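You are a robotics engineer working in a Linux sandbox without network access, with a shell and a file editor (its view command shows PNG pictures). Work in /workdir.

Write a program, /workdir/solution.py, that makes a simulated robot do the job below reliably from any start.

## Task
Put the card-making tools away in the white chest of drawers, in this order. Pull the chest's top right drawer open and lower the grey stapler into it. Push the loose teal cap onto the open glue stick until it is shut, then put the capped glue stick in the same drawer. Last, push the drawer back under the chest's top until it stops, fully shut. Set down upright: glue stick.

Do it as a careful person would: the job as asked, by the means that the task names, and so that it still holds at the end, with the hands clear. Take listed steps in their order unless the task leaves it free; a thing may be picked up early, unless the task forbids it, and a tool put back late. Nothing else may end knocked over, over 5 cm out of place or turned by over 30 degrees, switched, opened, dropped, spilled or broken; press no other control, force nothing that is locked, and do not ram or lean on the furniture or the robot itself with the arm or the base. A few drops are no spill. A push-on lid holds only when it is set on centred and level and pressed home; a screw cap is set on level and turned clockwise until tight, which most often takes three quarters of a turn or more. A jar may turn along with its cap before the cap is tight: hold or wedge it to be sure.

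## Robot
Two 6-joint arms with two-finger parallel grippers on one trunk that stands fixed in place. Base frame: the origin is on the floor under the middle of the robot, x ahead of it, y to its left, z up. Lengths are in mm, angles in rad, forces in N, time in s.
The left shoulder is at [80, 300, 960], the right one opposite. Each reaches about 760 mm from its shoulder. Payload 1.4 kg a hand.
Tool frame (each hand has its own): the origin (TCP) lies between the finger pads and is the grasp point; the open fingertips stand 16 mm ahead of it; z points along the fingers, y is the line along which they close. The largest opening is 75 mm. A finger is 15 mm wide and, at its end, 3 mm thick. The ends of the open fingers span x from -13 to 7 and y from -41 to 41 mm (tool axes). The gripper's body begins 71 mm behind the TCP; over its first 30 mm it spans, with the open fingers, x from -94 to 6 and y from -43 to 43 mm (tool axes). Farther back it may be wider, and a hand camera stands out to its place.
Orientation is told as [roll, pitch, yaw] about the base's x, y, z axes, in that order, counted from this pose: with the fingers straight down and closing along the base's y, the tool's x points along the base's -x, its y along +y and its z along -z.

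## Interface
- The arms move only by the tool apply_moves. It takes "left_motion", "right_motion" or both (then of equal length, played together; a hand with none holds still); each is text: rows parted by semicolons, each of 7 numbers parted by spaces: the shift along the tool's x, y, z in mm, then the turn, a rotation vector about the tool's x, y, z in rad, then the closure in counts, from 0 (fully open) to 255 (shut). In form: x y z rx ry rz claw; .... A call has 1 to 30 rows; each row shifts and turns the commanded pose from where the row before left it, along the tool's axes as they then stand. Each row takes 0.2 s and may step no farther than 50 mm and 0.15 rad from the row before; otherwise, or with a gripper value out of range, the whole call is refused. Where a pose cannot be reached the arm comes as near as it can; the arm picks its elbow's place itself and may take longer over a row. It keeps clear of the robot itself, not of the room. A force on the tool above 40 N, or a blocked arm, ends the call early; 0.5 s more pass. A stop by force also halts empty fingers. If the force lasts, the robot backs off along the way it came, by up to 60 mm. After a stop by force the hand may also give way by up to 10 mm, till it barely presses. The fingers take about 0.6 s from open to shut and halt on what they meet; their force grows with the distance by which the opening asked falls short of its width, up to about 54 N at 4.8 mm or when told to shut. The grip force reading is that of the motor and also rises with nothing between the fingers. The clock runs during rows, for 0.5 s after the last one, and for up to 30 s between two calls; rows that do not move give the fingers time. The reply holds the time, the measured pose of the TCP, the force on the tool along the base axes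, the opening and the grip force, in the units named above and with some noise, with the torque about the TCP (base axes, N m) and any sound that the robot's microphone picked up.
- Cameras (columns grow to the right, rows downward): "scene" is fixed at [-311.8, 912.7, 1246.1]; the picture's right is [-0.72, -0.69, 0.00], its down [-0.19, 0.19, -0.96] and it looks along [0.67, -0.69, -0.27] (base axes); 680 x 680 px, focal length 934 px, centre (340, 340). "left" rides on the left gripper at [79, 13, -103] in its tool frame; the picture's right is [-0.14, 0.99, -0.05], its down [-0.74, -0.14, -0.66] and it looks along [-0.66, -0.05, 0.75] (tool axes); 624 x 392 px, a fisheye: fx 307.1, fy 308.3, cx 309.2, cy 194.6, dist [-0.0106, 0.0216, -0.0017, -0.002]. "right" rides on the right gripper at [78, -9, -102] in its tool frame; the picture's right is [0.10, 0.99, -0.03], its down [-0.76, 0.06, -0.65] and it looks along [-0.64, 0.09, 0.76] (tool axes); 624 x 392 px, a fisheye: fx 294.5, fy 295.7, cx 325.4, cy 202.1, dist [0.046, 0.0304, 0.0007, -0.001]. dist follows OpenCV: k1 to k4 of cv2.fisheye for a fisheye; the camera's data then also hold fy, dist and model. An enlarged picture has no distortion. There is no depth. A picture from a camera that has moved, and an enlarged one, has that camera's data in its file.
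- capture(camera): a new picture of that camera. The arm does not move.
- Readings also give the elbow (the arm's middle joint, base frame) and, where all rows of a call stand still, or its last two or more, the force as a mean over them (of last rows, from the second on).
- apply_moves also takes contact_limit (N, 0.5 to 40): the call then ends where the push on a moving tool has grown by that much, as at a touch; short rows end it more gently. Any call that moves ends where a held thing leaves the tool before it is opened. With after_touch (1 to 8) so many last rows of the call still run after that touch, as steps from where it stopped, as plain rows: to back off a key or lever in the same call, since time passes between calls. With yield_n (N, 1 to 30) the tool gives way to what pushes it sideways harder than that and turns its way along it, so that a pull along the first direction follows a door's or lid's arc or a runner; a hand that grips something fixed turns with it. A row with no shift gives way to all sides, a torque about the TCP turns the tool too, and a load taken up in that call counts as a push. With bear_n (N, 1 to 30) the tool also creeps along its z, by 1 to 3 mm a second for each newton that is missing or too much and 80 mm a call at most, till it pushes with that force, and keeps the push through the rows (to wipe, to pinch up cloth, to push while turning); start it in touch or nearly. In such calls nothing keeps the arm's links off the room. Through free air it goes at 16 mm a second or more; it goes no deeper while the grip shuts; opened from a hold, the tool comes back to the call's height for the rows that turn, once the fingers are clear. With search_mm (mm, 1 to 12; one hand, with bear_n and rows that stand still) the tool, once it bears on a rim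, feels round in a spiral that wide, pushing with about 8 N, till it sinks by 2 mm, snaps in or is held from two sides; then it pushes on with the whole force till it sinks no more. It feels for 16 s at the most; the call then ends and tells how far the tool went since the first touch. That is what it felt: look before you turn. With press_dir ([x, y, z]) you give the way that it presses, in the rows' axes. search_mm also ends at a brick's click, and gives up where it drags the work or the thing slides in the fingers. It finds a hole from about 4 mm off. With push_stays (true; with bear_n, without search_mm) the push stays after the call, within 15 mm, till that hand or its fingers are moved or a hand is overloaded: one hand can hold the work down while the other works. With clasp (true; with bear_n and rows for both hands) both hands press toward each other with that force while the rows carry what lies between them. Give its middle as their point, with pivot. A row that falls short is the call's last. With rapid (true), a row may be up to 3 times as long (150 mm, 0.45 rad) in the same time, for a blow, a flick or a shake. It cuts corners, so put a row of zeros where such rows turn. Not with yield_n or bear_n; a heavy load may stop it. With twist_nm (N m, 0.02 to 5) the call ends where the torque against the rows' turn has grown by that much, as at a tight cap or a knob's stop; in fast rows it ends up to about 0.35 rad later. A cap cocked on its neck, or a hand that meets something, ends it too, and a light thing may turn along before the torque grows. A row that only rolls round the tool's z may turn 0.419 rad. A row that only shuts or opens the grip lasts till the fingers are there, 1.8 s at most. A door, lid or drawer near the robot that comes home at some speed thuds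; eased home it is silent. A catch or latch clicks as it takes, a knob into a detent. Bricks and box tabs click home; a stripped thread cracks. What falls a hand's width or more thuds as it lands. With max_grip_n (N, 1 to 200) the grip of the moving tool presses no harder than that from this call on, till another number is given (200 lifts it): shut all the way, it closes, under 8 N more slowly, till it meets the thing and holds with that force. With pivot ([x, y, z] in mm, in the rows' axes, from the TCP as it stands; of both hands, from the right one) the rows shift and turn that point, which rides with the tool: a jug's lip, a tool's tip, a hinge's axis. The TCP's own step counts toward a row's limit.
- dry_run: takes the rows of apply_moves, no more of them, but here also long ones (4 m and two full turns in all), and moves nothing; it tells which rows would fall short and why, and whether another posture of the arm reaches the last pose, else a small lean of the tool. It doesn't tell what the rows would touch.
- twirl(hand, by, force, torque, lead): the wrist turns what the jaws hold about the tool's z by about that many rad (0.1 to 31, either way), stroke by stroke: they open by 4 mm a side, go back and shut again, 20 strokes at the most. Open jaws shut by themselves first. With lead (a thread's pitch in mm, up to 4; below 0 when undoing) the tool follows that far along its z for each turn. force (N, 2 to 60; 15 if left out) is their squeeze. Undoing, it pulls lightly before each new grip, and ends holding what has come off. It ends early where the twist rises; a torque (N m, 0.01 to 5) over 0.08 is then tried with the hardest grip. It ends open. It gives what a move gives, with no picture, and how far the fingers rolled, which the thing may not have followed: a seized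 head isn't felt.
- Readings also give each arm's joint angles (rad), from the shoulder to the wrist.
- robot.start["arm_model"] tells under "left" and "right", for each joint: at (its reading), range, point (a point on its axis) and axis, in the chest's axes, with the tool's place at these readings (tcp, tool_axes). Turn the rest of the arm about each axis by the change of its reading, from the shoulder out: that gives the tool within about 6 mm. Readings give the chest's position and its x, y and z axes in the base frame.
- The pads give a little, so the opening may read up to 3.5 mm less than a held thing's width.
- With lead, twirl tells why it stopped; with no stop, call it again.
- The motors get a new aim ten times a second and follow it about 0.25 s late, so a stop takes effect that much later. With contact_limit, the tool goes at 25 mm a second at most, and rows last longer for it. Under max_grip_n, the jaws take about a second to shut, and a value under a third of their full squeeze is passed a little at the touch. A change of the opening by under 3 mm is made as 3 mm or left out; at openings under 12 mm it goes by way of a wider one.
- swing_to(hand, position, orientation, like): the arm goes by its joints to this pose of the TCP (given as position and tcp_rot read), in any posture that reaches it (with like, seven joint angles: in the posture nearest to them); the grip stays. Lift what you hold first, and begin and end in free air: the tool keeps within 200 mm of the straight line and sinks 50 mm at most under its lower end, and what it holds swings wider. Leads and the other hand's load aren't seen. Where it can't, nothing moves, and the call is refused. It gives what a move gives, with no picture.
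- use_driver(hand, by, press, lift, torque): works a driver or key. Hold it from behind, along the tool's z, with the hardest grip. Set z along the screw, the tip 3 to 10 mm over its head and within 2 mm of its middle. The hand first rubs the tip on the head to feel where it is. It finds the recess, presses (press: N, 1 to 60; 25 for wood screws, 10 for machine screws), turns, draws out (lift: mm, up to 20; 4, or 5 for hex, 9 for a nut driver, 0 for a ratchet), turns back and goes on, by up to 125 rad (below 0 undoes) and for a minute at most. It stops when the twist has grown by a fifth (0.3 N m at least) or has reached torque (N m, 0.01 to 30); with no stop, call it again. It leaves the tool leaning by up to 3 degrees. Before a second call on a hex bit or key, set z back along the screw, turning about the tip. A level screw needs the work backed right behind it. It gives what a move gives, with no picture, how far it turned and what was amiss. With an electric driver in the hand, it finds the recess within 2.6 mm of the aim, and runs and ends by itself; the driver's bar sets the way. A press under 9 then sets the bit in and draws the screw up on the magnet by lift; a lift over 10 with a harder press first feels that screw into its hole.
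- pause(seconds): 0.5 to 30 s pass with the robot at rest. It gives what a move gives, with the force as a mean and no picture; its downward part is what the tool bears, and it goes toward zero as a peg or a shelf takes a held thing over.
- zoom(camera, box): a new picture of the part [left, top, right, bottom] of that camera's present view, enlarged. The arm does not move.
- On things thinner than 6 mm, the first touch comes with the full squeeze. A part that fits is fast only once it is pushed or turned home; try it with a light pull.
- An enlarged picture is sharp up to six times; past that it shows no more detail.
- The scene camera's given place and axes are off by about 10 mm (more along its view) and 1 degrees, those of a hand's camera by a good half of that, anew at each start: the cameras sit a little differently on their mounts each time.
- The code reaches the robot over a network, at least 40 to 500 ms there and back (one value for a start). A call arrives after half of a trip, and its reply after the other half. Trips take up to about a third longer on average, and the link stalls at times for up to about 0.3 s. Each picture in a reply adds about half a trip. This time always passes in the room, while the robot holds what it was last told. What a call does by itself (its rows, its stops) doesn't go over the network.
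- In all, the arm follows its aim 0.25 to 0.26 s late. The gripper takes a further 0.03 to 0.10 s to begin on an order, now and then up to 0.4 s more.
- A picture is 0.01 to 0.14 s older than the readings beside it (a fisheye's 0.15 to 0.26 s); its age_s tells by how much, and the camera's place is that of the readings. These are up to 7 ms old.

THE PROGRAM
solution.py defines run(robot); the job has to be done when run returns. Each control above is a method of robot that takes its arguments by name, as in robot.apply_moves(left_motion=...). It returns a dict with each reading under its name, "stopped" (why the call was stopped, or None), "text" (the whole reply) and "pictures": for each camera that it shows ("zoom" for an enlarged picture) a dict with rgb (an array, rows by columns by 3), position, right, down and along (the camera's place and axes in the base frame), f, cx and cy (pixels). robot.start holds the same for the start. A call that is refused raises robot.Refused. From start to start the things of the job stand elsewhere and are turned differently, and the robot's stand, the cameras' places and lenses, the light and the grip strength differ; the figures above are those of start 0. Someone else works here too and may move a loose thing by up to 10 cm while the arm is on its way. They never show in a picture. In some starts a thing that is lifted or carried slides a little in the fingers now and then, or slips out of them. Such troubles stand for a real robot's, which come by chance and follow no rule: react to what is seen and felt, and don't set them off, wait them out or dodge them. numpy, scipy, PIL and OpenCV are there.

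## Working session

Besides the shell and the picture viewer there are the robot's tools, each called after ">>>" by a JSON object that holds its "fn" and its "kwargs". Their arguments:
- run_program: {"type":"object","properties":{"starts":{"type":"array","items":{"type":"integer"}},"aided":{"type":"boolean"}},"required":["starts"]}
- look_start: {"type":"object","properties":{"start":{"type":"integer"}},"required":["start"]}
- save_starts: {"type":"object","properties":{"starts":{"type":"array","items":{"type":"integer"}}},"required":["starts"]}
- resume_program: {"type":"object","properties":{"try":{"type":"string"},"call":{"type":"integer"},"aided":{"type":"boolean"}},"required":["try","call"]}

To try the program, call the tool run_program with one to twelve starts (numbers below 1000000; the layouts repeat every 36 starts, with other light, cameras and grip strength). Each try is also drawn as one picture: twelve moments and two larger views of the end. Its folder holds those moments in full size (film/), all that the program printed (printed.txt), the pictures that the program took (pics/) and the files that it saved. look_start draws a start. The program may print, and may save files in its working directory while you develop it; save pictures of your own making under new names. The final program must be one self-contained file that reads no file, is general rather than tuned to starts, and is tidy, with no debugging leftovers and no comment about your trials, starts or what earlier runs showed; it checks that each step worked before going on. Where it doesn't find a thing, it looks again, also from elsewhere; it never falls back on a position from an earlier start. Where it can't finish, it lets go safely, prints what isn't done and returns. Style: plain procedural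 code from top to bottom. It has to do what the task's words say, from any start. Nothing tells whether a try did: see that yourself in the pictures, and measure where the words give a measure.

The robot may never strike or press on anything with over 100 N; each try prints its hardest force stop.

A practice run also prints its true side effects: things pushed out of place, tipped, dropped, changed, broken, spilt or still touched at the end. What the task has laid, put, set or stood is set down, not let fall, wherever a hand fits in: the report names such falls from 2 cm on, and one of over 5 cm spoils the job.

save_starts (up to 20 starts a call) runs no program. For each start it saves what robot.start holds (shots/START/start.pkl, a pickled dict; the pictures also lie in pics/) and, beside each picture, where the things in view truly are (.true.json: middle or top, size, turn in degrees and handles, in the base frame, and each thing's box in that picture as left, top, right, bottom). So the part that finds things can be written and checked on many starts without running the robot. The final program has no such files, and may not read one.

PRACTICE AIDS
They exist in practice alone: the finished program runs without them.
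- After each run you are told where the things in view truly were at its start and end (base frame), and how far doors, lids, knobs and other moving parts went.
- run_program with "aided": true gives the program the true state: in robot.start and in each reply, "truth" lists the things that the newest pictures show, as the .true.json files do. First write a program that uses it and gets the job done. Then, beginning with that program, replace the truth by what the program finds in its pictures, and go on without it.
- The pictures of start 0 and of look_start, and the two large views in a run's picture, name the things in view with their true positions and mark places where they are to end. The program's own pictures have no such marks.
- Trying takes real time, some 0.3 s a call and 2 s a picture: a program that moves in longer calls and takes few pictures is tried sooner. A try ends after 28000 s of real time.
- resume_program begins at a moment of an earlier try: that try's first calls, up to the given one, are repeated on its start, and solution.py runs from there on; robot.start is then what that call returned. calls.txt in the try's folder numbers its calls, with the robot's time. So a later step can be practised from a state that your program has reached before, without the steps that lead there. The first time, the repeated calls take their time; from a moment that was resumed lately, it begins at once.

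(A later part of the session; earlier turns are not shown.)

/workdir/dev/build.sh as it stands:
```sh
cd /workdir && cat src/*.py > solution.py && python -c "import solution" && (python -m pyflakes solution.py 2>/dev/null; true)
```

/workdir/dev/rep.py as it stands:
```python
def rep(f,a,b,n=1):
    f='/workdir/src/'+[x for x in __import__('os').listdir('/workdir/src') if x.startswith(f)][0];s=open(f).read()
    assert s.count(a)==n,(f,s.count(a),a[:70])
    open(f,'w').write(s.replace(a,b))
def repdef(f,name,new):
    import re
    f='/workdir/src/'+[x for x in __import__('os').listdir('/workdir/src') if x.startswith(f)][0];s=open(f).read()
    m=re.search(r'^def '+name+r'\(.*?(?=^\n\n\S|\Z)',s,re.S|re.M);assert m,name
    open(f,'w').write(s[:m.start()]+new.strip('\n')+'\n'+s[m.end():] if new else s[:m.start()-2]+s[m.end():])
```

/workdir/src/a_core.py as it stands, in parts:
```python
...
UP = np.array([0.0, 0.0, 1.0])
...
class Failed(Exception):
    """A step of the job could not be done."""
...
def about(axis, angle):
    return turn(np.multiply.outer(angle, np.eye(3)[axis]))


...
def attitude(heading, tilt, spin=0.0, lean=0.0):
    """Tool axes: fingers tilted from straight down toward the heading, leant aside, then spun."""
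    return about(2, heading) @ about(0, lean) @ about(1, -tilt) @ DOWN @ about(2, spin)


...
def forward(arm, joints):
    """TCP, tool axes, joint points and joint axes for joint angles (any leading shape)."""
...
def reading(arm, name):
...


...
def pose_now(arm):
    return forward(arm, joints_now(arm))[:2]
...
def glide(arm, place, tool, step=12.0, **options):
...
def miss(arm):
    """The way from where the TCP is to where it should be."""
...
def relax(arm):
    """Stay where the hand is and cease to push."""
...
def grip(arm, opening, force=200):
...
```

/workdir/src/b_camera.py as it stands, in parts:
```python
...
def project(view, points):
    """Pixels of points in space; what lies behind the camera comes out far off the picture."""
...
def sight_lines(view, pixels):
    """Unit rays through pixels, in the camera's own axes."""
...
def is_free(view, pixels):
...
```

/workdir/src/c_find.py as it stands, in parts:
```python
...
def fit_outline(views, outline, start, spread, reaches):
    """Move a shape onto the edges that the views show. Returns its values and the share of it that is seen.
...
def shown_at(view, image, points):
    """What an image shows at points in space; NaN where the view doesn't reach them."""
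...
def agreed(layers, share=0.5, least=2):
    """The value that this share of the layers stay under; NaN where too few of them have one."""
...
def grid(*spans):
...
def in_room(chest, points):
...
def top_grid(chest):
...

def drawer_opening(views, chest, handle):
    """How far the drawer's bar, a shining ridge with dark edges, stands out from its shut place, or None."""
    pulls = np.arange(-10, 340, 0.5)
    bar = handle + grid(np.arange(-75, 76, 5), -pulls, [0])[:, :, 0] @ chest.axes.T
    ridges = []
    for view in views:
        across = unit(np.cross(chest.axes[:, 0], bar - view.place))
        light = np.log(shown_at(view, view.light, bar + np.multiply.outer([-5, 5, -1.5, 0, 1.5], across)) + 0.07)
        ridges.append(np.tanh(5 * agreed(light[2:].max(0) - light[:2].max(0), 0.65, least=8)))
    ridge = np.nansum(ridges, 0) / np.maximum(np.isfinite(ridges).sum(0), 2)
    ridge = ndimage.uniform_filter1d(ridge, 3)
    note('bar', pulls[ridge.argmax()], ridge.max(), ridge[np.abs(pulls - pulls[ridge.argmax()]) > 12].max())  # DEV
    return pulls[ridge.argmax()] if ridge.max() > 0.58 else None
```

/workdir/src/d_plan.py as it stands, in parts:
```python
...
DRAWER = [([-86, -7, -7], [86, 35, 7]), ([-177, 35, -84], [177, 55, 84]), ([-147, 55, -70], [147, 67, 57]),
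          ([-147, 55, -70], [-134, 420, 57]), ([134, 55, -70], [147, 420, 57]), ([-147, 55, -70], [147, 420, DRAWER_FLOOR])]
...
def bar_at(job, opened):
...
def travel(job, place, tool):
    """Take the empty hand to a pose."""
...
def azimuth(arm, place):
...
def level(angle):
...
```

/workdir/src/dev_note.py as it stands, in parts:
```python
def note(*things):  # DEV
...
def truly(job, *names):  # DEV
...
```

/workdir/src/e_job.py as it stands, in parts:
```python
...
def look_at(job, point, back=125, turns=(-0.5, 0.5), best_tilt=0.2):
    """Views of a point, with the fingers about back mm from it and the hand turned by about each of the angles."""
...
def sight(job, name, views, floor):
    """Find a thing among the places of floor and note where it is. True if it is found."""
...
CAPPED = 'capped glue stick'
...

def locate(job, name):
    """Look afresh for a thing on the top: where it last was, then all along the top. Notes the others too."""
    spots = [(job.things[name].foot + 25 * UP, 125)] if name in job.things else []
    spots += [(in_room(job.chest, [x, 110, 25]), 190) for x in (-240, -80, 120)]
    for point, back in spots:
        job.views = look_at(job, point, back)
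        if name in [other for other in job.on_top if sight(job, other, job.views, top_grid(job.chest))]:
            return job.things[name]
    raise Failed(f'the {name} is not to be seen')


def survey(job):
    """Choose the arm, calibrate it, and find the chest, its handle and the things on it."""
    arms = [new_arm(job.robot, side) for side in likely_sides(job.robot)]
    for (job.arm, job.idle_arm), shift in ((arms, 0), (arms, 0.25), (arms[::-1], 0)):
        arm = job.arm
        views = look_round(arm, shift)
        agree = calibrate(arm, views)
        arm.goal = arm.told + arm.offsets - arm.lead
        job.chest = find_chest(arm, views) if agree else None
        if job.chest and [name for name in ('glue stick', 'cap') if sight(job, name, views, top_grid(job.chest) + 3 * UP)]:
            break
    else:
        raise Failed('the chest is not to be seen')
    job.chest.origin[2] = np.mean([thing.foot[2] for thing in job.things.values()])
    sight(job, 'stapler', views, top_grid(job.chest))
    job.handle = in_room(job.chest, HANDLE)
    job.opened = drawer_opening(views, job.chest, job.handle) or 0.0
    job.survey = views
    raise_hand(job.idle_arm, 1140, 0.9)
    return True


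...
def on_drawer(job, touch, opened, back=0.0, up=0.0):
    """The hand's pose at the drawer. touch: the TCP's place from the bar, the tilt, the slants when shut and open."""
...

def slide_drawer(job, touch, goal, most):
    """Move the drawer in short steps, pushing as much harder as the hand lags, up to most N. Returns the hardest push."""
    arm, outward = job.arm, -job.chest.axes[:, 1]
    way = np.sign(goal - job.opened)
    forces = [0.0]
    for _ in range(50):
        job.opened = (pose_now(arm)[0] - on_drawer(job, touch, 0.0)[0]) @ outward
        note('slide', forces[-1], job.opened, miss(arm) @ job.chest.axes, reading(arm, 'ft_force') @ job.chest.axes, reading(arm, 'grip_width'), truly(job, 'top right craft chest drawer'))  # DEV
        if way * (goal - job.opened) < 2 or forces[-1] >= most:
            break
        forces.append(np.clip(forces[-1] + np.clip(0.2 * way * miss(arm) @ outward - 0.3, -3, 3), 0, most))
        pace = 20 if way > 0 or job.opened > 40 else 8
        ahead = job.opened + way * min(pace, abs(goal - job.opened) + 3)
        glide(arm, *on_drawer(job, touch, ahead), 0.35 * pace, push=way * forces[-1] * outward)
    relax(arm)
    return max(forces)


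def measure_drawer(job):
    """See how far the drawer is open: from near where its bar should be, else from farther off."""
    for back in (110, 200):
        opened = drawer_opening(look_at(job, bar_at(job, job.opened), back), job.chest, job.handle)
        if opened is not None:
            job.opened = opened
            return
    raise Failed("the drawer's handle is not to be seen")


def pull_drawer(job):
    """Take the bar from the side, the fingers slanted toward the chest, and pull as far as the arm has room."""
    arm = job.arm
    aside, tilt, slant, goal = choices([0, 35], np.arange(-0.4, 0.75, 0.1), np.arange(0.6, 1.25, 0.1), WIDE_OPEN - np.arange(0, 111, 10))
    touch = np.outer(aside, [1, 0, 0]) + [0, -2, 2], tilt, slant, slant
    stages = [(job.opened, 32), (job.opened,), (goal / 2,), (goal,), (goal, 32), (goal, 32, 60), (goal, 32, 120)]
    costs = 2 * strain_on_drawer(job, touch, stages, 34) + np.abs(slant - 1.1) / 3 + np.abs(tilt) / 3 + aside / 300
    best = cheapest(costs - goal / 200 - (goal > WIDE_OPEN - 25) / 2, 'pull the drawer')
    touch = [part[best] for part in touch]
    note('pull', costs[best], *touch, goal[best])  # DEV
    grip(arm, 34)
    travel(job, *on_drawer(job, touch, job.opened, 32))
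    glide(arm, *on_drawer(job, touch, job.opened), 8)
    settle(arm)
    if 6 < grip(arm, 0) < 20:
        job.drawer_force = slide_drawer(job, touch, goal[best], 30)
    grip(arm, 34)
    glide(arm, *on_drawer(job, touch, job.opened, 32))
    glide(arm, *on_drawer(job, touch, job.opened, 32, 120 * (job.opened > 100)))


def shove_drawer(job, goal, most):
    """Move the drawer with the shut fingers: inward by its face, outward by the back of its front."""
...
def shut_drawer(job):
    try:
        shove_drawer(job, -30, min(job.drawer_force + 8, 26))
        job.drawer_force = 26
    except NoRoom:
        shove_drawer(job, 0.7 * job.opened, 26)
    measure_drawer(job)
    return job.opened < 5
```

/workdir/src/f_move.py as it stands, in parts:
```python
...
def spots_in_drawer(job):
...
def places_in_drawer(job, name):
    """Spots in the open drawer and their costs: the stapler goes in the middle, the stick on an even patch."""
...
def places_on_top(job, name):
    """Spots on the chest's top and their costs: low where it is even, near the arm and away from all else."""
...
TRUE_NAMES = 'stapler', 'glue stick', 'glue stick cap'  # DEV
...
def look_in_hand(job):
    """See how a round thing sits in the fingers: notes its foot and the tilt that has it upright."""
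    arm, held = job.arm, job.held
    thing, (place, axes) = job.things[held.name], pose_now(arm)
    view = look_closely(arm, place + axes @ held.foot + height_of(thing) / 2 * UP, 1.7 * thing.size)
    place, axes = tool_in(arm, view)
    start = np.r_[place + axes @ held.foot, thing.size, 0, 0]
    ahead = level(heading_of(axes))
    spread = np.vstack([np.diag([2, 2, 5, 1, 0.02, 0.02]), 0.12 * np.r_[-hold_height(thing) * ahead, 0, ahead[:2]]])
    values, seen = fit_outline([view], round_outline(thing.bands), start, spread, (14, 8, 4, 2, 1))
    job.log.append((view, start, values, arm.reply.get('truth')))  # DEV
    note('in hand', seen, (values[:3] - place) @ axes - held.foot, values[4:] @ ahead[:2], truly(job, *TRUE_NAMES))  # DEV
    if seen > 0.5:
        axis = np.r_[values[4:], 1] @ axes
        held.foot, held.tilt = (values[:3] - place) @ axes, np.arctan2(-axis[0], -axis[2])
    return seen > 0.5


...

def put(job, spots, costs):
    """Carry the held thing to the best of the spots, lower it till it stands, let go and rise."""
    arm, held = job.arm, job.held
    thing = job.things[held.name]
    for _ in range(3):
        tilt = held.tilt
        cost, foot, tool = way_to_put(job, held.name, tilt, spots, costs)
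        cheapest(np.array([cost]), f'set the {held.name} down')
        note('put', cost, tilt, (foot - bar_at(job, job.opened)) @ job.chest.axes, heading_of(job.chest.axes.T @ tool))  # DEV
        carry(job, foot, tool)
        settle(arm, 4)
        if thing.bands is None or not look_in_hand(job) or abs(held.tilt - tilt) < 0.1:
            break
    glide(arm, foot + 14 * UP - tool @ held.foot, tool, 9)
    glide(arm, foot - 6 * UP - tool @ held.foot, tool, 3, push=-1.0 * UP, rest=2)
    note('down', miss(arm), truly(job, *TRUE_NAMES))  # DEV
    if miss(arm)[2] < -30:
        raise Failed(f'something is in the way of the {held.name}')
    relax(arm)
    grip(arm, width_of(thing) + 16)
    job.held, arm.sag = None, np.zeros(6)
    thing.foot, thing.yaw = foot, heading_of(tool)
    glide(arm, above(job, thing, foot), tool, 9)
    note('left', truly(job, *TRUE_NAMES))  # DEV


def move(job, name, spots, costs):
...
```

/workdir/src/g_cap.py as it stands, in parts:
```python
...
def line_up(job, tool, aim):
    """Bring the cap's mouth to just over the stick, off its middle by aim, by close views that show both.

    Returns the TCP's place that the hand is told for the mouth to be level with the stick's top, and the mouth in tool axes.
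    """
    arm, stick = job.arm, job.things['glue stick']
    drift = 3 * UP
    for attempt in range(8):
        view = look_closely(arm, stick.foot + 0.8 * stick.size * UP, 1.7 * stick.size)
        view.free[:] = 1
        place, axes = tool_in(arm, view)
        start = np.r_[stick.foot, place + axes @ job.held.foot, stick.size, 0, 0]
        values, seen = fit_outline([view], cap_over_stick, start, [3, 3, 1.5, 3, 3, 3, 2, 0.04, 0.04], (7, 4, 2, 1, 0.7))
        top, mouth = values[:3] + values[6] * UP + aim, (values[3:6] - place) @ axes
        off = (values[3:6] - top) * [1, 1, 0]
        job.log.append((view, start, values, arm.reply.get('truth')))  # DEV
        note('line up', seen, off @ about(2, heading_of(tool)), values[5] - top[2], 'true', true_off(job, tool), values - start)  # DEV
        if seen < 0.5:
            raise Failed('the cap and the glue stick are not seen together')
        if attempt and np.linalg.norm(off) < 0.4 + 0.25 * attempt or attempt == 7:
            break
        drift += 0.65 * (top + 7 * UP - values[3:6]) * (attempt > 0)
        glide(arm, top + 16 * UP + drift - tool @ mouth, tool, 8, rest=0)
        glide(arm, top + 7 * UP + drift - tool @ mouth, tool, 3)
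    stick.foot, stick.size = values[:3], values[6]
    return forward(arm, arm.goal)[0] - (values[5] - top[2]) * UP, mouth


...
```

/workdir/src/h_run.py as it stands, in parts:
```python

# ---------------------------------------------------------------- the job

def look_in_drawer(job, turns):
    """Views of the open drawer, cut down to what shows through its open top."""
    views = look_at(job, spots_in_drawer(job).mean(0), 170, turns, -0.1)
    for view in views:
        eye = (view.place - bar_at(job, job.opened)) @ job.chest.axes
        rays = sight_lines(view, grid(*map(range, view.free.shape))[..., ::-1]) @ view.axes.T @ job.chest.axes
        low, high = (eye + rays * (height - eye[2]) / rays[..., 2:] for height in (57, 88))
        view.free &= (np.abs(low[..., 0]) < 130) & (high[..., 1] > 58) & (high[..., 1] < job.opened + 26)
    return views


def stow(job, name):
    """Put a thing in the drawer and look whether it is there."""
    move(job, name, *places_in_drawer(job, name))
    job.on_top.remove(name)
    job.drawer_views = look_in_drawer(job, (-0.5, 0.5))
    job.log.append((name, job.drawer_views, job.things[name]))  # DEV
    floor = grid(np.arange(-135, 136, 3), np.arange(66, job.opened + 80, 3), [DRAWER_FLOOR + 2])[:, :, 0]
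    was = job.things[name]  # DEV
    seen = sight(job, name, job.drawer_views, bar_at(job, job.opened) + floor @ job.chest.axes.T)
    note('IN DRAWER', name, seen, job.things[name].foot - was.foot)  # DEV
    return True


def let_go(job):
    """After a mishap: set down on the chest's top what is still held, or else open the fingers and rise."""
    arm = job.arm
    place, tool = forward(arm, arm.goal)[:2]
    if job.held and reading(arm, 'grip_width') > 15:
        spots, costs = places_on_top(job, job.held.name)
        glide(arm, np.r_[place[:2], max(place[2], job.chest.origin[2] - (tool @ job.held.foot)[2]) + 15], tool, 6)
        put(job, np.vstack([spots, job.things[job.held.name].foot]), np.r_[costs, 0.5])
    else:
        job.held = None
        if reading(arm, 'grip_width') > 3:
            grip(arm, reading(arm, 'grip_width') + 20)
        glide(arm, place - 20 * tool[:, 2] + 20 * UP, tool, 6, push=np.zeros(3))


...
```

View /workdir/v.png

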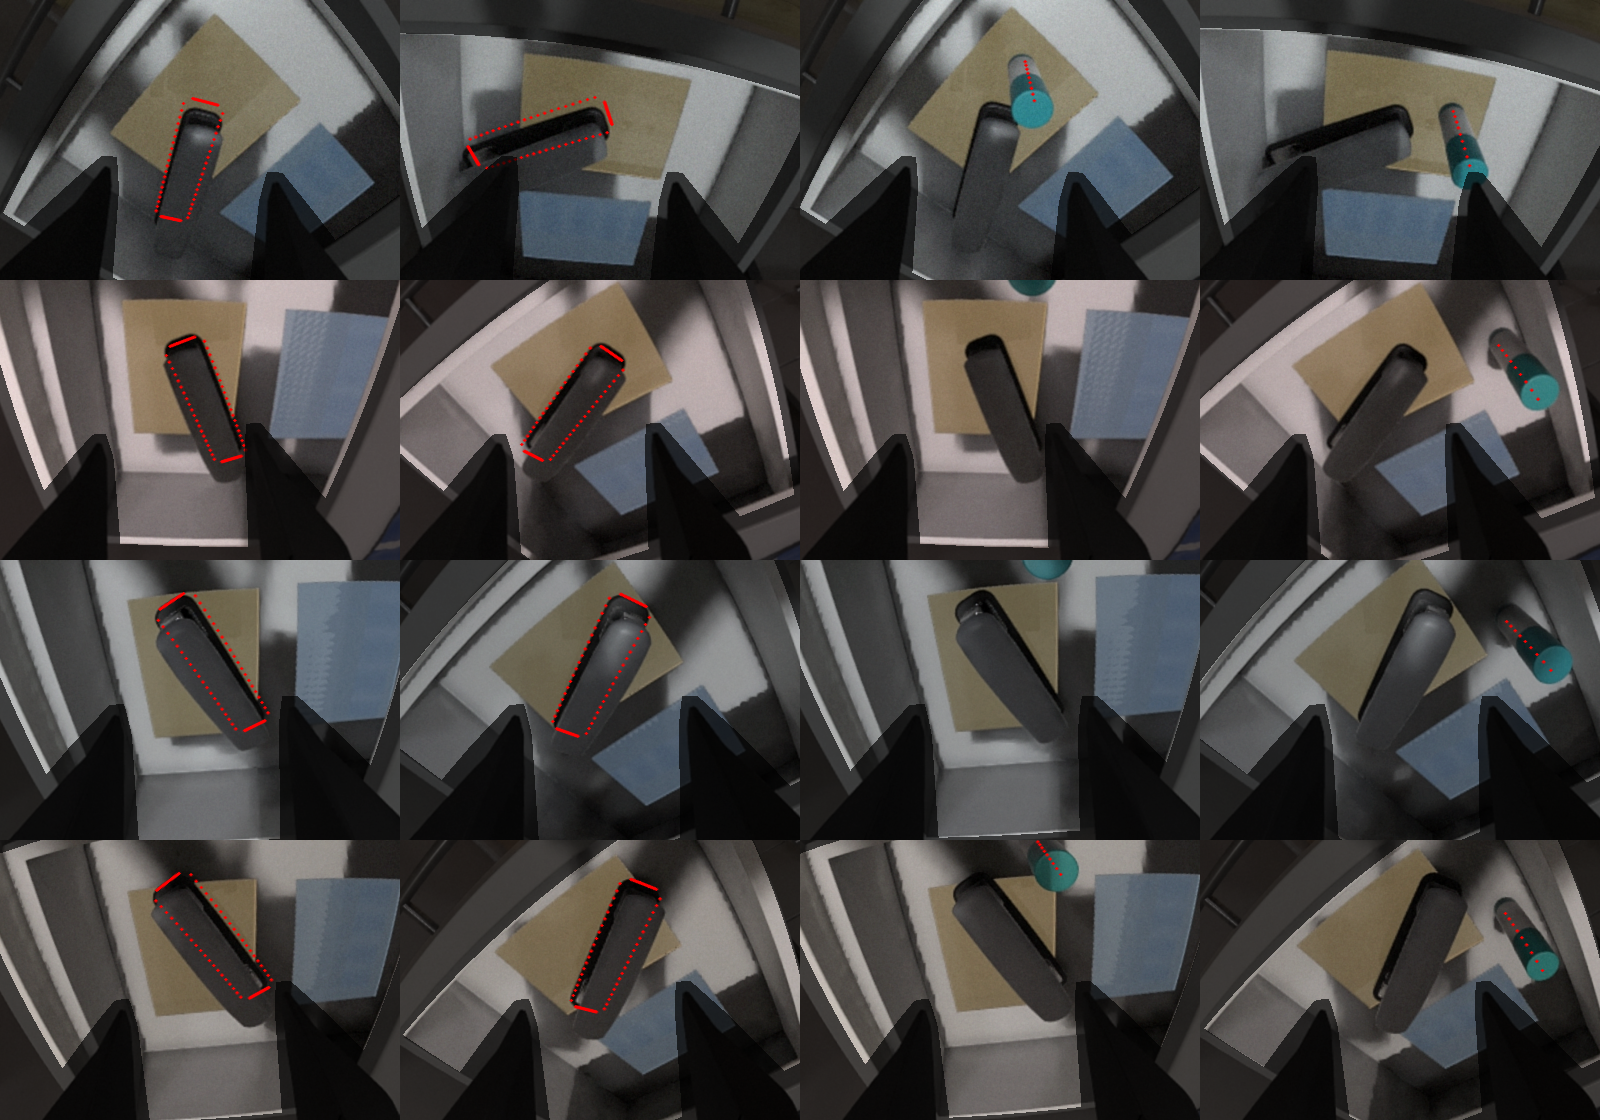

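```bash
cd /workdir/dev && python - <<'E'
from rep import *
rep('c_','''def drawer_opening(views, chest, handle):
    """How far the drawer's bar, a shining ridge with dark edges, stands out from its shut place, or None."""''','''def drawer_opening(views, chest, handle, expected):
    """How far the drawer's bar, a shining ridge with dark edges, stands out from its shut place, or None.

    Near the expected opening a fainter ridge will do.
    """''')
rep('c_',"ridge = ndimage.uniform_filter1d(ridge, 3)","ridge = ndimage.uniform_filter1d(ridge, 3) * np.where(np.abs(pulls - expected) < 22, 2, 1)")
rep('e_',"job.chest, job.handle) or 0.0","job.chest, job.handle, 0) or 0.0")
rep('e_',"back), job.chest, job.handle)","back, turns), job.chest, job.handle, job.opened)")
rep('e_',"    for back in (110, 200):","    for back, turns in ((110, (-0.5, 0.5)), (200, (-0.5, 0.5)), (260, (-1, 0, 1))):")
repdef('e_','slide_drawer','''
def slide_drawer(job, touch, goal, most):
    """Move the drawer in short steps, pushing as much harder as the hand lags, till it is there or resists with most N."""
    arm, outward = job.arm, -job.chest.axes[:, 1]
    way, force = np.sign(goal - job.opened), 0.0
    for _ in range(50):
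        job.opened = (pose_now(arm)[0] - on_drawer(job, touch, 0.0)[0]) @ outward
        note('slide', force, job.opened, miss(arm) @ job.chest.axes, reading(arm, 'ft_force') @ job.chest.axes, reading(arm, 'grip_width'), truly(job, 'top right craft chest drawer'))  # DEV
        if way * (goal - job.opened) < 2 or max(force, -way * reading(arm, 'ft_force') @ outward) >= most:
            break
        force = max(force + np.clip(0.2 * way * miss(arm) @ outward - 0.3, -3, 3), 0)
        pace = 20 if way > 0 or job.opened > 40 else 8
        ahead = job.opened + way * min(pace, abs(goal - job.opened) + 3)
        glide(arm, *on_drawer(job, touch, ahead), 0.35 * pace, push=way * force * outward)
    relax(arm)
''')
rep('e_',"job.drawer_force = slide_drawer(job, touch, goal[best], 30)","slide_drawer(job, touch, goal[best], 34)")
rep('e_',"        shove_drawer(job, -30, min(job.drawer_force + 8, 26))\n        job.drawer_force = 26\n","        shove_drawer(job, -30, min(22 + 6 * job.mishaps, 34))\n")
rep('e_',"shove_drawer(job, 0.7 * job.opened, 26)","shove_drawer(job, 0.7 * job.opened, 30)")
repdef('e_','locate','''
def locate(job, name):
    """Look afresh for a thing on the top: where it last was, then all along the top. Notes others that have moved, too."""
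    spots = [(job.things[name].foot + 25 * UP, 125)] if name in job.things else []
    spots += [(in_room(job.chest, [x, 110, 25]), 190) for x in (-240, -80, 120)]
    for point, back in spots:
        views, known = look_at(job, point, back), dict(job.things)
        seen = [other for other in job.on_top if sight(job, other, views, top_grid(job.chest))]
        for other, thing in known.items():
            if other != name and np.linalg.norm(job.things[other].foot - thing.foot) < 15:
                job.things[other] = thing
        if name in seen:
            return job.things[name]
    raise Failed(f'the {name} is not to be seen')
''')
rep('g_','''        values, seen = fit_outline([view], cap_over_stick, start, [3, 3, 1.5, 3, 3, 3, 2, 0.04, 0.04], (7, 4, 2, 1, 0.7))
''','''        for shift in np.outer([0, 7, -7, 14, -14], np.r_[axes[:, 1], np.zeros(6)]):
            values, seen = fit_outline([view], cap_over_stick, start + shift, [3, 3, 1.5, 3, 3, 3, 2, 0.04, 0.04], (7, 4, 2, 1, 0.7))
            if seen > 0.7:
                break
        else:
            job.log.append((view, start, values, arm.reply.get('truth')))  # DEV
            raise Failed('the cap and the glue stick are not seen together')
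''')
rep('g_','''        if seen < 0.5:
            raise Failed('the cap and the glue stick are not seen together')
''','')
rep('g_',"top + 16 * UP + drift - tool @ mouth","top + 18 * UP + 5 * tool[:, 1] + drift - tool @ mouth")
rep('f_','''    if seen > 0.5:
        axis = np.r_[values[4:], 1] @ axes
        held.foot, held.tilt = (values[:3] - place) @ axes, np.arctan2(-axis[0], -axis[2])
    return seen > 0.5
''','''    if seen < 0.5 or not is_free(view, project(view, values[None, :3]))[0]:
        return False
    axis = np.r_[values[4:], 1] @ axes
    held.foot, held.tilt = (values[:3] - place) @ axes, np.arctan2(-axis[0], -axis[2])
    return True
''')
rep('f_','''    glide(arm, foot + 14 * UP - tool @ held.foot, tool, 9)
    glide(arm, foot - 6 * UP - tool @ held.foot, tool, 3, push=-1.0 * UP, rest=2)
    note('down', miss(arm), truly(job, *TRUE_NAMES))  # DEV
    if miss(arm)[2] < -30:
        raise Failed(f'something is in the way of the {held.name}')
''','''    if abs(feel_down(arm, foot - tool @ held.foot, tool)) > 28:
        raise Failed(f'the {held.name} does not come to rest where it should')
    note('down', miss(arm), truly(job, *TRUE_NAMES))  # DEV
''')
rep('f_','''def put(job, spots, costs):''','''def feel_down(arm, place, tool):
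    """Sink through a place in short steps till the hand is held up. Returns how far over the place it then is."""
    heights = []
    for aim in range(16, -41, -4):
        glide(arm, place + aim * UP, tool, 2.5 if heights else 9)
        heights.append(pose_now(arm)[0][2] - place[2])
        if len(heights) > 3 and heights[-4] - heights[-1] < 4.5:
            break
    note('feel', np.array(heights).round(1))  # DEV
    return heights[-1]


def put(job, spots, costs):''')
open('/workdir/src/h_run.py','w').write('''

# ---------------------------------------------------------------- the job

def look_in_drawer(job, turns):
    """Views of the open drawer, cut down to what shows through its open top."""
    views = look_at(job, spots_in_drawer(job).mean(0), 170, turns, 0.0)
    for view in views:
        eye = (view.place - bar_at(job, job.opened)) @ job.chest.axes
        rays = sight_lines(view, grid(*map(range, view.free.shape))[..., ::-1]) @ view.axes.T @ job.chest.axes
        low, high = (eye + rays * (height - eye[2]) / rays[..., 2:] for height in (57, 88))
        view.free &= (np.abs(low[..., 0]) < 130) & (high[..., 1] > 58) & (high[..., 1] < job.opened + 26)
    return views


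def stow(job, name):
    """Put a thing in the drawer, unless it has been put there already."""
    if name in job.on_top:
        move(job, name, *places_in_drawer(job, name))
        job.on_top.remove(name)
    return job.things[name]


def stow_stapler(job):
    """True if the stapler then shows as a dark strip where it was set down."""
    stapler = stow(job, 'stapler')
    job.drawer_views = look_in_drawer(job, (-0.5 + 0.25 * job.mishaps, 0.5))
    strips = stapler.foot + grid(np.arange(-50, 51, 5), [0, -45, 45], [25])[:, :, 0] @ about(2, stapler.yaw).T
    light = np.vstack([shown_at(view, view.light, strips) for view in job.drawer_views])
    note('IN DRAWER', agreed(light[:, 0]) / agreed(light[:, 1:].ravel(), 0.8))  # DEV
    return agreed(light[:, 0]) < 0.75 * agreed(light[:, 1:].ravel(), 0.8)


def stow_stick(job):
    """True if its cap then shows, from two sides, where that of the standing stick belongs."""
    stick = stow(job, CAPPED)
    cap = stick.foot + stick.size * UP
    near = cap + grid(*[np.arange(-9, 10, 3)] * 2, [0])
    teal = np.min([shown_at(view, view.teal, near) for view in look_at(job, cap, 90 + 30 * job.mishaps)], 0)
    note('IN DRAWER', np.nanmax(teal), (teal > 0.15).mean())  # DEV
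    return (teal > 0.15).any()


def draw_back(job):
    arm = job.arm
    angle = azimuth(arm, job.chest.origin) / 2
    travel(job, arm.points[0] * [1, 1, 0] + 245 * level(angle) + 1050 * UP, attitude(angle, 0.4))
    return True


def let_go(job):
    """After a mishap: set down on the chest's top what is still held, or else open the fingers and rise."""
    arm = job.arm
    place, tool = forward(arm, arm.goal)[:2]
    if job.held and reading(arm, 'grip_width') > 15:
        spots, costs = places_on_top(job, job.held.name)
        glide(arm, np.r_[place[:2], max(place[2], job.chest.origin[2] - (tool @ job.held.foot)[2]) + 15], tool, 6)
        put(job, np.vstack([spots, job.things[job.held.name].foot]), np.r_[costs, 0.5])
    else:
        job.held = None
        if reading(arm, 'grip_width') > 3:
            grip(arm, reading(arm, 'grip_width') + 20)
        glide(arm, place - 20 * tool[:, 2] + 20 * UP, tool, 6, push=np.zeros(3))


def attempt(job, step):
    """Do a step, anew after each mishap, till its check holds."""
    for job.mishaps in range(5):
        trouble = 'it did not come right'
        try:
            if step(job):
                return
        except (Failed, job.robot.Refused) as mishap:
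            trouble = mishap
        note('MISHAP', step.__name__, trouble, truly(job, *TRUE_NAMES)); print('MISHAP', step.__name__, str(trouble)[:90])  # DEV
        try:
            let_go(job)
        except (Failed, job.robot.Refused) as mishap:
            trouble = mishap
            note('MISHAP let go', mishap); print('MISHAP let go', str(mishap)[:90])  # DEV
    raise Failed(trouble)


def run(robot):
    job = SimpleNamespace(robot=robot, things={}, clutter=[], sizes=(78, 85, 92), on_top=['stapler', 'glue stick', 'cap'], held=None)
    job.log = []  # DEV
    steps = {'find the chest': survey, 'open the drawer': open_drawer, 'put the stapler in': stow_stapler,
             'cap the glue stick': cap_stick, 'put the glue stick in': stow_stick, 'shut the drawer': shut_drawer,
             'draw the hand back': draw_back}
    for done, step in enumerate(steps.values()):
        note('STEP', step.__name__)  # DEV
        try:
            attempt(job, step)
        except Failed as trouble:
            print(f"Not done: {', '.join(list(steps)[done:])} ({trouble}).")
            break
    import pickle; job.arm.robot = job.robot = job.idle_arm.robot = job.survey = None; pickle.dump(job, open('log.pkl', 'wb'))  # DEV
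''')
E
sh build.sh
```

```text
(no output)
```

>>> {"fn": "run_program", "kwargs": {"starts": [105,106,107,108,109,110,112,115], "aided": true}}

```text
start 105: the program ran to its end; ended at 389 s after 220 calls; force stops 0; side effects: none; picture: runs/018_start105/film.png
truly, at the start (base frame, mm): top right craft chest drawer middle [700.0, 242.0, 716.0], slid to 0.0 (shut 0.0, open 333.0); stapler middle [457.0, 384.0, 854.0], turned -145.0 degrees; glue stick middle [450.0, 516.0, 880.0], turned 140.0 degrees; stapler arm middle [456.0, 383.0, 879.0], turned to -0.0 degrees (shut 0.0, open 9.0); glue stick cap middle [313.0, 506.0, 854.0], turned -92.0 degrees; top left craft chest drawer middle [453.0, 502.0, 716.0], slid to 0.0 (shut 0.0, open 333.0); dye pump middle [175.0, 666.0, 932.0], slid to -0.0 (shut 0.0, open 13.0); walnut dye bottle middle [187.0, 671.0, 839.0], turned -65.0 degrees; second left craft chest drawer middle [453.0, 502.0, 542.0], slid to 0.0 (shut 0.0, open 333.0); hole punch lever middle [676.0, 515.0, 895.0], turned to -0.0 degrees (shut 0.0, open 16.0); dish cloth middle [732.0, 271.0, 839.0], its own corners [[510.0, 267.0, 839.0], [729.0, 57.0, 840.0], [943.0, 272.0, 839.0], [726.0, 482.0, 841.0]], 100% lying open; hole punch middle [683.0, 522.0, 857.0], turned -46.0 degrees
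truly, at the end (base frame, mm): top right craft chest drawer middle [700.0, 242.0, 716.0], slid to -0.0 (shut 0.0, open 333.0); stapler middle [693.0, 198.0, 701.0], turned 145.0 degrees; glue stick middle [620.0, 296.0, 723.0], turned 70.0 degrees; glue stick cap middle [620.0, 296.0, 756.0], turned -177.0 degrees; top left craft chest drawer middle [453.0, 502.0, 716.0], slid to 0.0 (shut 0.0, open 333.0); dye pump middle [175.0, 666.0, 932.0], slid to -0.0 (shut 0.0, open 13.0); hole punch lever middle [676.0, 515.0, 895.0], turned to -0.0 degrees (shut 0.0, open 16.0)
truly, parts that move: top right craft chest drawer slides from 0 (shut) to 333 (open) mm: 0 at the start, 0 to 218.4 on the way, -0 at the end; stapler arm turns from 0 (shut) to 9 (open) degrees: -0 at the start, -0 to -0 on the way, -0 at the end; top left craft chest drawer slides from 0 (shut) to 333 (open) mm: 0 at the start, 0 to 0 on the way, 0 at the end; dye pump slides from 0 (shut) to 13 (open) mm: -0 at the start, -0 to -0 on the way, -0 at the end; second left craft chest drawer slides from 0 (shut) to 333 (open) mm: 0 at the start, 0 to 0 on the way, 0 at the end; hole punch lever turns from 0 (shut) to 16 (open) degrees: -0 at the start, -0 to -0 on the way, -0 at the end; second right craft chest drawer slides from 0 (shut) to 333 (open) mm: 0 at the start, 0 to 0 on the way, 0 at the end; third right craft chest drawer slides from 0 (shut) to 333 (open) mm: 0 at the start, 0 to 0 on the way, 0 at the end

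start 106: the program ran to its end; ended at 591 s after 329 calls; force stops 0; side effects: glue stick tipped; picture: runs/018_start106/film.png
truly, at the start (base frame, mm): top right craft chest drawer middle [724.0, 329.0, 712.0], slid to 0.0 (shut 0.0, open 333.0); stapler middle [573.0, 472.0, 850.0], turned -156.0 degrees; glue stick middle [500.0, 540.0, 877.0], turned -172.0 degrees; stapler arm middle [571.0, 471.0, 875.0], turned to -0.0 degrees (shut 0.0, open 9.0); glue stick cap middle [341.0, 551.0, 851.0], turned -50.0 degrees; top left craft chest drawer middle [465.0, 576.0, 712.0], slid to 0.0 (shut 0.0, open 333.0); dish cloth middle [755.0, 359.0, 835.0], its own corners [[533.0, 345.0, 835.0], [761.0, 145.0, 836.0], [965.0, 371.0, 835.0], [738.0, 569.0, 837.0]], 100% lying open; hole punch lever middle [686.0, 600.0, 891.0], turned to -0.0 degrees (shut 0.0, open 16.0); hole punch middle [693.0, 607.0, 853.0], turned -44.0 degrees
truly, at the end (base frame, mm): top right craft chest drawer middle [562.0, 159.0, 712.0], slid to 234.8 (shut 0.0, open 333.0); stapler middle [584.0, 134.0, 697.0], turned 162.0 degrees; top right craft chest drawer inside top [600.0, 200.0, 678.0], turned -44.0 degrees; glue stick middle [339.0, 650.0, 846.0], turned -164.0 degrees; dish cloth middle [755.0, 359.0, 835.0], its own corners [[533.0, 345.0, 835.0], [761.0, 145.0, 836.0], [965.0, 371.0, 835.0], [738.0, 569.0, 837.0]], 100% lying open; stapler arm middle [583.0, 134.0, 722.0], turned to -0.0 degrees (shut 0.0, open 9.0); wave folder flap middle [642.0, 243.0, 680.0], turned to -0.0 degrees (shut 0.0, open 178.0); wave embossing folder middle [642.0, 243.0, 679.0], turned -41.0 degrees; brick folder flap middle [545.0, 132.0, 680.0], turned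 to -0.0 degrees (shut 0.0, open 178.0); hole punch lever middle [686.0, 600.0, 891.0], turned to -0.0 degrees (shut 0.0, open 16.0); brick embossing folder middle [545.0, 132.0, 679.0], turned -44.0 degrees; hole punch middle [693.0, 607.0, 853.0], turned -44.0 degrees
truly, parts that move: top right craft chest drawer slides from 0 (shut) to 333 (open) mm: 0 at the start, 0 to 234.8 on the way, 234.8 at the end; stapler arm turns from 0 (shut) to 9 (open) degrees: -0 at the start, -0 to -0 on the way, -0 at the end; top left craft chest drawer slides from 0 (shut) to 333 (open) mm: 0 at the start, 0 to 0 on the way, 0 at the end; hole punch lever turns from 0 (shut) to 16 (open) degrees: -0 at the start, -0 to -0 on the way, -0 at the end; dye pump slides from 0 (shut) to 13 (open) mm: -0 at the start, -0 to -0 on the way, -0 at the end; second right craft chest drawer slides from 0 (shut) to 333 (open) mm: 0 at the start, 0 to 0 on the way, 0 at the end; third right craft chest drawer slides from 0 (shut) to 333 (open) mm: 0 at the start, 0 to 0 on the way, 0 at the end; second left craft chest drawer slides from 0 (shut) to 333 (open) mm: 0 at the start, 0 to 0 on the way, 0 at the end
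MISHAP cap_stick it did not come right
MISHAP let go the cap does not come to rest where it should
MISHAP cap_stick the cap is not to be seen
MISHAP cap_stick the glue stick is not to be seen
MISHAP cap_stick the glue stick is not to be seen
MISHAP cap_stick the glue stick is not to be seen
Not done: cap the glue stick, put the glue stick in, shut the drawer, draw the hand back (the glue stick is not to be seen).

start 107: the program ran to its end; ended at 378 s after 175 calls; force stops 0; side effects: stapler on the floor; stapler was dropped, not set down; picture: runs/018_start107/film.png
truly, at the start (base frame, mm): top right craft chest drawer middle [691.0, 291.0, 711.0], slid to 0.0 (shut 0.0, open 333.0); stapler middle [500.0, 447.0, 849.0], turned 115.0 degrees; glue stick middle [483.0, 577.0, 879.0], turned -127.0 degrees; stapler arm middle [500.0, 448.0, 874.0], turned to -0.0 degrees (shut 0.0, open 9.0); glue stick cap middle [323.0, 556.0, 851.0], turned -103.0 degrees; top left craft chest drawer middle [450.0, 555.0, 711.0], slid to 0.0 (shut 0.0, open 333.0)
truly, at the end (base frame, mm): top right craft chest drawer middle [518.0, 133.0, 711.0], slid to 235.0 (shut 0.0, open 333.0); top right craft chest drawer inside top [559.0, 170.0, 677.0], turned -48.0 degrees; glue stick middle [483.0, 577.0, 879.0], turned -127.0 degrees; dish cloth middle [724.0, 316.0, 834.0], its own corners [[503.0, 313.0, 835.0], [721.0, 103.0, 835.0], [935.0, 318.0, 834.0], [718.0, 527.0, 837.0]], 100% lying open; wave folder flap middle [603.0, 211.0, 679.0], turned to -0.0 degrees (shut 0.0, open 178.0); wave embossing folder middle [603.0, 211.0, 677.0], turned -45.0 degrees; brick folder flap middle [497.0, 104.0, 679.0], turned to -0.0 degrees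 (shut 0.0, open 178.0); brick embossing folder middle [497.0, 104.0, 677.0], turned -48.0 degrees; hole punch lever middle [672.0, 563.0, 890.0], turned to -0.0 degrees (shut 0.0, open 16.0); glue stick cap middle [323.0, 556.0, 851.0], turned -103.0 degrees; hole punch middle [680.0, 570.0, 852.0], turned -48.0 degrees
truly, parts that move: top right craft chest drawer slides from 0 (shut) to 333 (open) mm: 0 at the start, 0 to 235 on the way, 235 at the end; stapler arm turns from 0 (shut) to 9 (open) degrees: -0 at the start, -0 to 0.9 on the way, -0 at the end; top left craft chest drawer slides from 0 (shut) to 333 (open) mm: 0 at the start, 0 to 0 on the way, -0 at the end; dye pump slides from 0 (shut) to 13 (open) mm: -0 at the start, -0 to -0 on the way, -0 at the end; hole punch lever turns from 0 (shut) to 16 (open) degrees: -0 at the start, -0 to -0 on the way, -0 at the end; second right craft chest drawer slides from 0 (shut) to 333 (open) mm: 0 at the start, 0 to 0 on the way, 0 at the end; third right craft chest drawer slides from 0 (shut) to 333 (open) mm: 0 at the start, 0 to 0 on the way, 0 at the end; second left craft chest drawer slides from 0 (shut) to 333 (open) mm: 0 at the start, 0 to 0 on the way, 0 at the end
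MISHAP stow_stapler the stapler does not come to rest where it should
MISHAP stow_stapler the stapler is not to be seen
MISHAP stow_stapler the stapler is not to be seen
MISHAP stow_stapler the stapler is not to be seen
MISHAP stow_stapler the stapler is not to be seen
Not done: put the stapler in, cap the glue stick, put the glue stick in, shut the drawer, draw the hand back (the stapler is not to be seen).

start 108: the program ran to its end; ended at 337 s after 198 calls; force stops 0; side effects: none; picture: runs/018_start108/film.png
truly, at the start (base frame, mm): top right craft chest drawer middle [626.0, 310.0, 717.0], slid to 0.0 (shut 0.0, open 333.0); stapler middle [387.0, 442.0, 855.0], turned 55.0 degrees; glue stick middle [351.0, 506.0, 886.0], turned -15.0 degrees; dish cloth middle [657.0, 340.0, 840.0], its own corners [[436.0, 326.0, 841.0], [663.0, 126.0, 841.0], [868.0, 351.0, 840.0], [641.0, 550.0, 842.0]], 100% lying open; stapler arm middle [388.0, 443.0, 881.0], turned to -0.0 degrees (shut 0.0, open 9.0); hole punch lever middle [590.0, 581.0, 895.0], turned to -0.0 degrees (shut 0.0, open 16.0); hole punch middle [597.0, 588.0, 858.0], turned -44.0 degrees; top left craft chest drawer middle [368.0, 558.0, 717.0], slid to 0.0 (shut 0.0, open 333.0); glue stick cap middle [239.0, 537.0, 858.0], turned -54.0 degrees; second right craft chest drawer middle [626.0, 310.0, 544.0], slid to 0.0 (shut 0.0, open 333.0); second left craft chest drawer middle [368.0, 558.0, 544.0], slid to 0.0 (shut 0.0, open 333.0)
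truly, at the end (base frame, mm): top right craft chest drawer middle [626.0, 310.0, 717.0], slid to 0.0 (shut 0.0, open 333.0); glue stick middle [693.0, 216.0, 730.0], turned -107.0 degrees; dish cloth middle [657.0, 340.0, 840.0], its own corners [[436.0, 326.0, 841.0], [663.0, 126.0, 841.0], [868.0, 351.0, 840.0], [641.0, 550.0, 842.0]], 100% lying open; hole punch lever middle [590.0, 581.0, 895.0], turned to -0.0 degrees (shut 0.0, open 16.0); top left craft chest drawer middle [368.0, 558.0, 717.0], slid to 0.0 (shut 0.0, open 333.0)
truly, parts that move: top right craft chest drawer slides from 0 (shut) to 333 (open) mm: 0 at the start, 0 to 226.1 on the way, 0 at the end; stapler arm turns from 0 (shut) to 9 (open) degrees: -0 at the start, -0 to -0 on the way, -0 at the end; hole punch lever turns from 0 (shut) to 16 (open) degrees: -0 at the start, -0 to -0 on the way, -0 at the end; top left craft chest drawer slides from 0 (shut) to 333 (open) mm: 0 at the start, 0 to 0 on the way, 0 at the end; second right craft chest drawer slides from 0 (shut) to 333 (open) mm: 0 at the start, 0 to 0 on the way, 0 at the end; second left craft chest drawer slides from 0 (shut) to 333 (open) mm: 0 at the start, 0 to 0 on the way, 0 at the end; dye pump slides from 0 (shut) to 13 (open) mm: -0 at the start, -0 to -0 on the way, -0 at the end; third right craft chest drawer slides from 0 (shut) to 333 (open) mm: 0 at the start, 0 to 0 on the way, 0 at the end

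start 109: the program ran to its end; ended at 228 s after 120 calls; force stops 0; side effects: stapler was dropped, not set down; stapler was let fall 15 cm into its place; picture: runs/018_start109/film.png
truly, at the start (base frame, mm): top right craft chest drawer middle [657.0, 298.0, 710.0], slid to 0.0 (shut 0.0, open 333.0); stapler middle [445.0, 478.0, 848.0], turned -115.0 degrees; glue stick middle [333.0, 534.0, 880.0], turned -63.0 degrees; stapler arm middle [444.0, 477.0, 873.0], turned to -0.0 degrees (shut 0.0, open 9.0); glue stick cap middle [267.0, 521.0, 851.0], turned -17.0 degrees; top left craft chest drawer middle [390.0, 536.0, 710.0], slid to 0.0 (shut 0.0, open 333.0); dish cloth middle [687.0, 329.0, 833.0], its own corners [[466.0, 307.0, 833.0], [702.0, 116.0, 834.0], [898.0, 348.0, 833.0], [663.0, 539.0, 835.0]], 100% lying open; hole punch lever middle [581.0, 573.0, 886.0], turned to -0.0 degrees (shut 0.0, open 16.0); hole punch middle [580.0, 583.0, 850.0], turned 6.0 degrees; second left craft chest drawer middle [390.0, 536.0, 536.0], slid to 0.0 (shut 0.0, open 333.0); second right craft chest drawer middle [657.0, 298.0, 536.0], slid to 0.0 (shut 0.0, open 333.0)
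truly, at the end (base frame, mm): top right craft chest drawer middle [506.0, 127.0, 710.0], slid to 228.4 (shut 0.0, open 333.0); stapler middle [576.0, 202.0, 697.0], turned 142.0 degrees; top right craft chest drawer inside top [543.0, 169.0, 676.0], turned -42.0 degrees; glue stick middle [333.0, 534.0, 880.0], turned -63.0 degrees; brick folder flap middle [484.0, 79.0, 678.0], turned to -0.0 degrees (shut 0.0, open 178.0); brick embossing folder middle [484.0, 79.0, 676.0], turned -47.0 degrees; stapler arm middle [559.0, 183.0, 695.0], turned to -0.0 degrees (shut 0.0, open 9.0); wave folder flap middle [623.0, 233.0, 678.0], turned to -0.0 degrees (shut 0.0, open 178.0); wave embossing folder middle [623.0, 233.0, 676.0], turned -43.0 degrees; dish cloth middle [693.0, 288.0, 836.0], its own corners [[563.0, 152.0, 829.0], [741.0, 100.0, 833.0], [883.0, 369.0, 833.0], [596.0, 444.0, 834.0]], 82% lying open
truly, parts that move: top right craft chest drawer slides from 0 (shut) to 333 (open) mm: 0 at the start, 0 to 228.4 on the way, 228.4 at the end; stapler arm turns from 0 (shut) to 9 (open) degrees: -0 at the start, -0 to -0 on the way, -0 at the end; top left craft chest drawer slides from 0 (shut) to 333 (open) mm: 0 at the start, 0 to 0 on the way, 0 at the end; hole punch lever turns from 0 (shut) to 16 (open) degrees: -0 at the start, -0 to -0 on the way, -0 at the end; second left craft chest drawer slides from 0 (shut) to 333 (open) mm: 0 at the start, 0 to 0 on the way, 0 at the end; second right craft chest drawer slides from 0 (shut) to 333 (open) mm: 0 at the start, 0 to 0 on the way, 0 at the end; dye pump slides from 0 (shut) to 13 (open) mm: -0 at the start, -0 to -0 on the way, -0 at the end; third right craft chest drawer slides from 0 (shut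) to 333 (open) mm: 0 at the start, 0 to 0 on the way, 0 at the end
MISHAP stow_stapler the stapler does not come to rest where it should
MISHAP let go stopped in row 25 (left hand): the held thing left the tool; the commanded pose is now the
MISHAP stow_stapler it did not come right
MISHAP stow_stapler it did not come right
MISHAP stow_stapler it did not come right
MISHAP stow_stapler it did not come right
Not done: put the stapler in, cap the glue stick, put the glue stick in, shut the drawer, draw the hand back (it did not come right).

start 110: the simulator could not run this start; take another

start 112: the program ran to its end; ended at 362 s after 193 calls; force stops 0; side effects: none; picture: runs/018_start112/film.png
truly, at the start (base frame, mm): top right craft chest drawer middle [743.0, 270.0, 712.0], slid to 0.0 (shut 0.0, open 333.0); stapler middle [548.0, 324.0, 850.0], turned -134.0 degrees; glue stick middle [305.0, 526.0, 877.0], turned -121.0 degrees; stapler arm middle [547.0, 323.0, 875.0], turned to -0.0 degrees (shut 0.0, open 9.0); glue stick cap middle [363.0, 512.0, 851.0], turned -96.0 degrees; top left craft chest drawer middle [484.0, 517.0, 712.0], slid to 0.0 (shut 0.0, open 333.0); dish cloth middle [774.0, 299.0, 835.0], its own corners [[552.0, 285.0, 835.0], [780.0, 86.0, 836.0], [985.0, 311.0, 835.0], [757.0, 510.0, 837.0]], 100% lying open; dye pump middle [217.0, 652.0, 929.0], slid to -0.0 (shut 0.0, open 13.0); paper offcut middle [67.0, 502.0, 775.0], its own corners [[29.0, 454.0, 775.0], [121.0, 531.0, 775.0], [105.0, 550.0, 775.0], [13.0, 473.0, 775.0]], 100% lying open; walnut dye bottle middle [218.0, 665.0, 835.0], turned -4.0 degrees; hole punch lever middle [704.0, 577.0, 888.0], turned to -0.0 degrees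 (shut 0.0, open 16.0); second left craft chest drawer middle [484.0, 517.0, 539.0], slid to 0.0 (shut 0.0, open 333.0); hole punch middle [710.0, 584.0, 852.0], turned -37.0 degrees
truly, at the end (base frame, mm): top right craft chest drawer middle [743.0, 270.0, 712.0], slid to -0.0 (shut 0.0, open 333.0); stapler middle [771.0, 243.0, 697.0], turned 162.0 degrees; glue stick middle [656.0, 320.0, 720.0], turned 158.0 degrees; dye pump middle [217.0, 652.0, 929.0], slid to -0.0 (shut 0.0, open 13.0); paper offcut middle [67.0, 502.0, 775.0], its own corners [[29.0, 454.0, 775.0], [121.0, 531.0, 775.0], [105.0, 550.0, 775.0], [13.0, 473.0, 775.0]], 100% lying open; top left craft chest drawer middle [484.0, 517.0, 712.0], slid to 0.0 (shut 0.0, open 333.0); walnut dye bottle middle [218.0, 665.0, 835.0], turned -4.0 degrees
truly, parts that move: top right craft chest drawer slides from 0 (shut) to 333 (open) mm: 0 at the start, 0 to 230.8 on the way, -0 at the end; stapler arm turns from 0 (shut) to 9 (open) degrees: -0 at the start, -0 to -0 on the way, -0 at the end; top left craft chest drawer slides from 0 (shut) to 333 (open) mm: 0 at the start, 0 to 0 on the way, 0 at the end; dye pump slides from 0 (shut) to 13 (open) mm: -0 at the start, -0 to -0 on the way, -0 at the end; hole punch lever turns from 0 (shut) to 16 (open) degrees: -0 at the start, -0 to -0 on the way, -0 at the end; second left craft chest drawer slides from 0 (shut) to 333 (open) mm: 0 at the start, 0 to 0 on the way, 0 at the end; leaf folder flap turns from 0 (shut) to 178 (open) degrees: -0 at the start, -0 to -0 on the way, -0 at the end; second right craft chest drawer slides from 0 (shut) to 333 (open) mm: 0 at the start, 0 to 0 on the way, 0 at the end

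start 115: the program ran to its end; ended at 326 s after 187 calls; force stops 0; side effects: none; picture: runs/018_start115/film.png
truly, at the start (base frame, mm): top right craft chest drawer middle [702.0, 262.0, 716.0], slid to 0.0 (shut 0.0, open 333.0); stapler middle [472.0, 460.0, 855.0], turned -76.0 degrees; glue stick middle [386.0, 420.0, 885.0], turned -78.0 degrees; stapler arm middle [472.0, 458.0, 880.0], turned to -0.0 degrees (shut 0.0, open 9.0); dish cloth middle [736.0, 288.0, 839.0], its own corners [[515.0, 299.0, 840.0], [719.0, 75.0, 840.0], [947.0, 277.0, 839.0], [743.0, 499.0, 841.0]], 100% lying open; glue stick cap middle [334.0, 526.0, 857.0], turned -9.0 degrees; top left craft chest drawer middle [472.0, 537.0, 716.0], slid to 0.0 (shut 0.0, open 333.0); hole punch lever middle [695.0, 535.0, 895.0], turned to -0.0 degrees (shut 0.0, open 16.0); hole punch middle [703.0, 542.0, 857.0], turned -50.0 degrees; second right craft chest drawer middle [702.0, 262.0, 543.0], slid to 0.0 (shut 0.0, open 333.0); second left craft chest drawer middle [472.0, 536.0, 543.0], slid to 0.0 (shut 0.0, open 333.0)
truly, at the end (base frame, mm): top right craft chest drawer middle [702.0, 262.0, 716.0], slid to 0.0 (shut 0.0, open 333.0); stapler middle [706.0, 238.0, 701.0], turned 156.0 degrees; glue stick middle [640.0, 334.0, 729.0], turned -134.0 degrees; glue stick cap middle [640.0, 334.0, 765.0], turned -90.0 degrees; top left craft chest drawer middle [472.0, 537.0, 716.0], slid to 0.0 (shut 0.0, open 333.0)
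truly, parts that move: top right craft chest drawer slides from 0 (shut) to 333 (open) mm: 0 at the start, 0 to 235.6 on the way, 0 at the end; stapler arm turns from 0 (shut) to 9 (open) degrees: -0 at the start, -0 to -0 on the way, -0 at the end; top left craft chest drawer slides from 0 (shut) to 333 (open) mm: 0 at the start, 0 to 0 on the way, 0 at the end; hole punch lever turns from 0 (shut) to 16 (open) degrees: -0 at the start, -0 to -0 on the way, -0 at the end; second right craft chest drawer slides from 0 (shut) to 333 (open) mm: 0 at the start, 0 to 0 on the way, 0 at the end; second left craft chest drawer slides from 0 (shut) to 333 (open) mm: 0 at the start, 0 to 0 on the way, 0 at the end; dye pump slides from 0 (shut) to 13 (open) mm: -0 at the start, -0 to -0 on the way, -0 at the end; third right craft chest drawer slides from 0 (shut) to 333 (open) mm: 0 at the start, 0 to 0 on the way, 0 at the end
```

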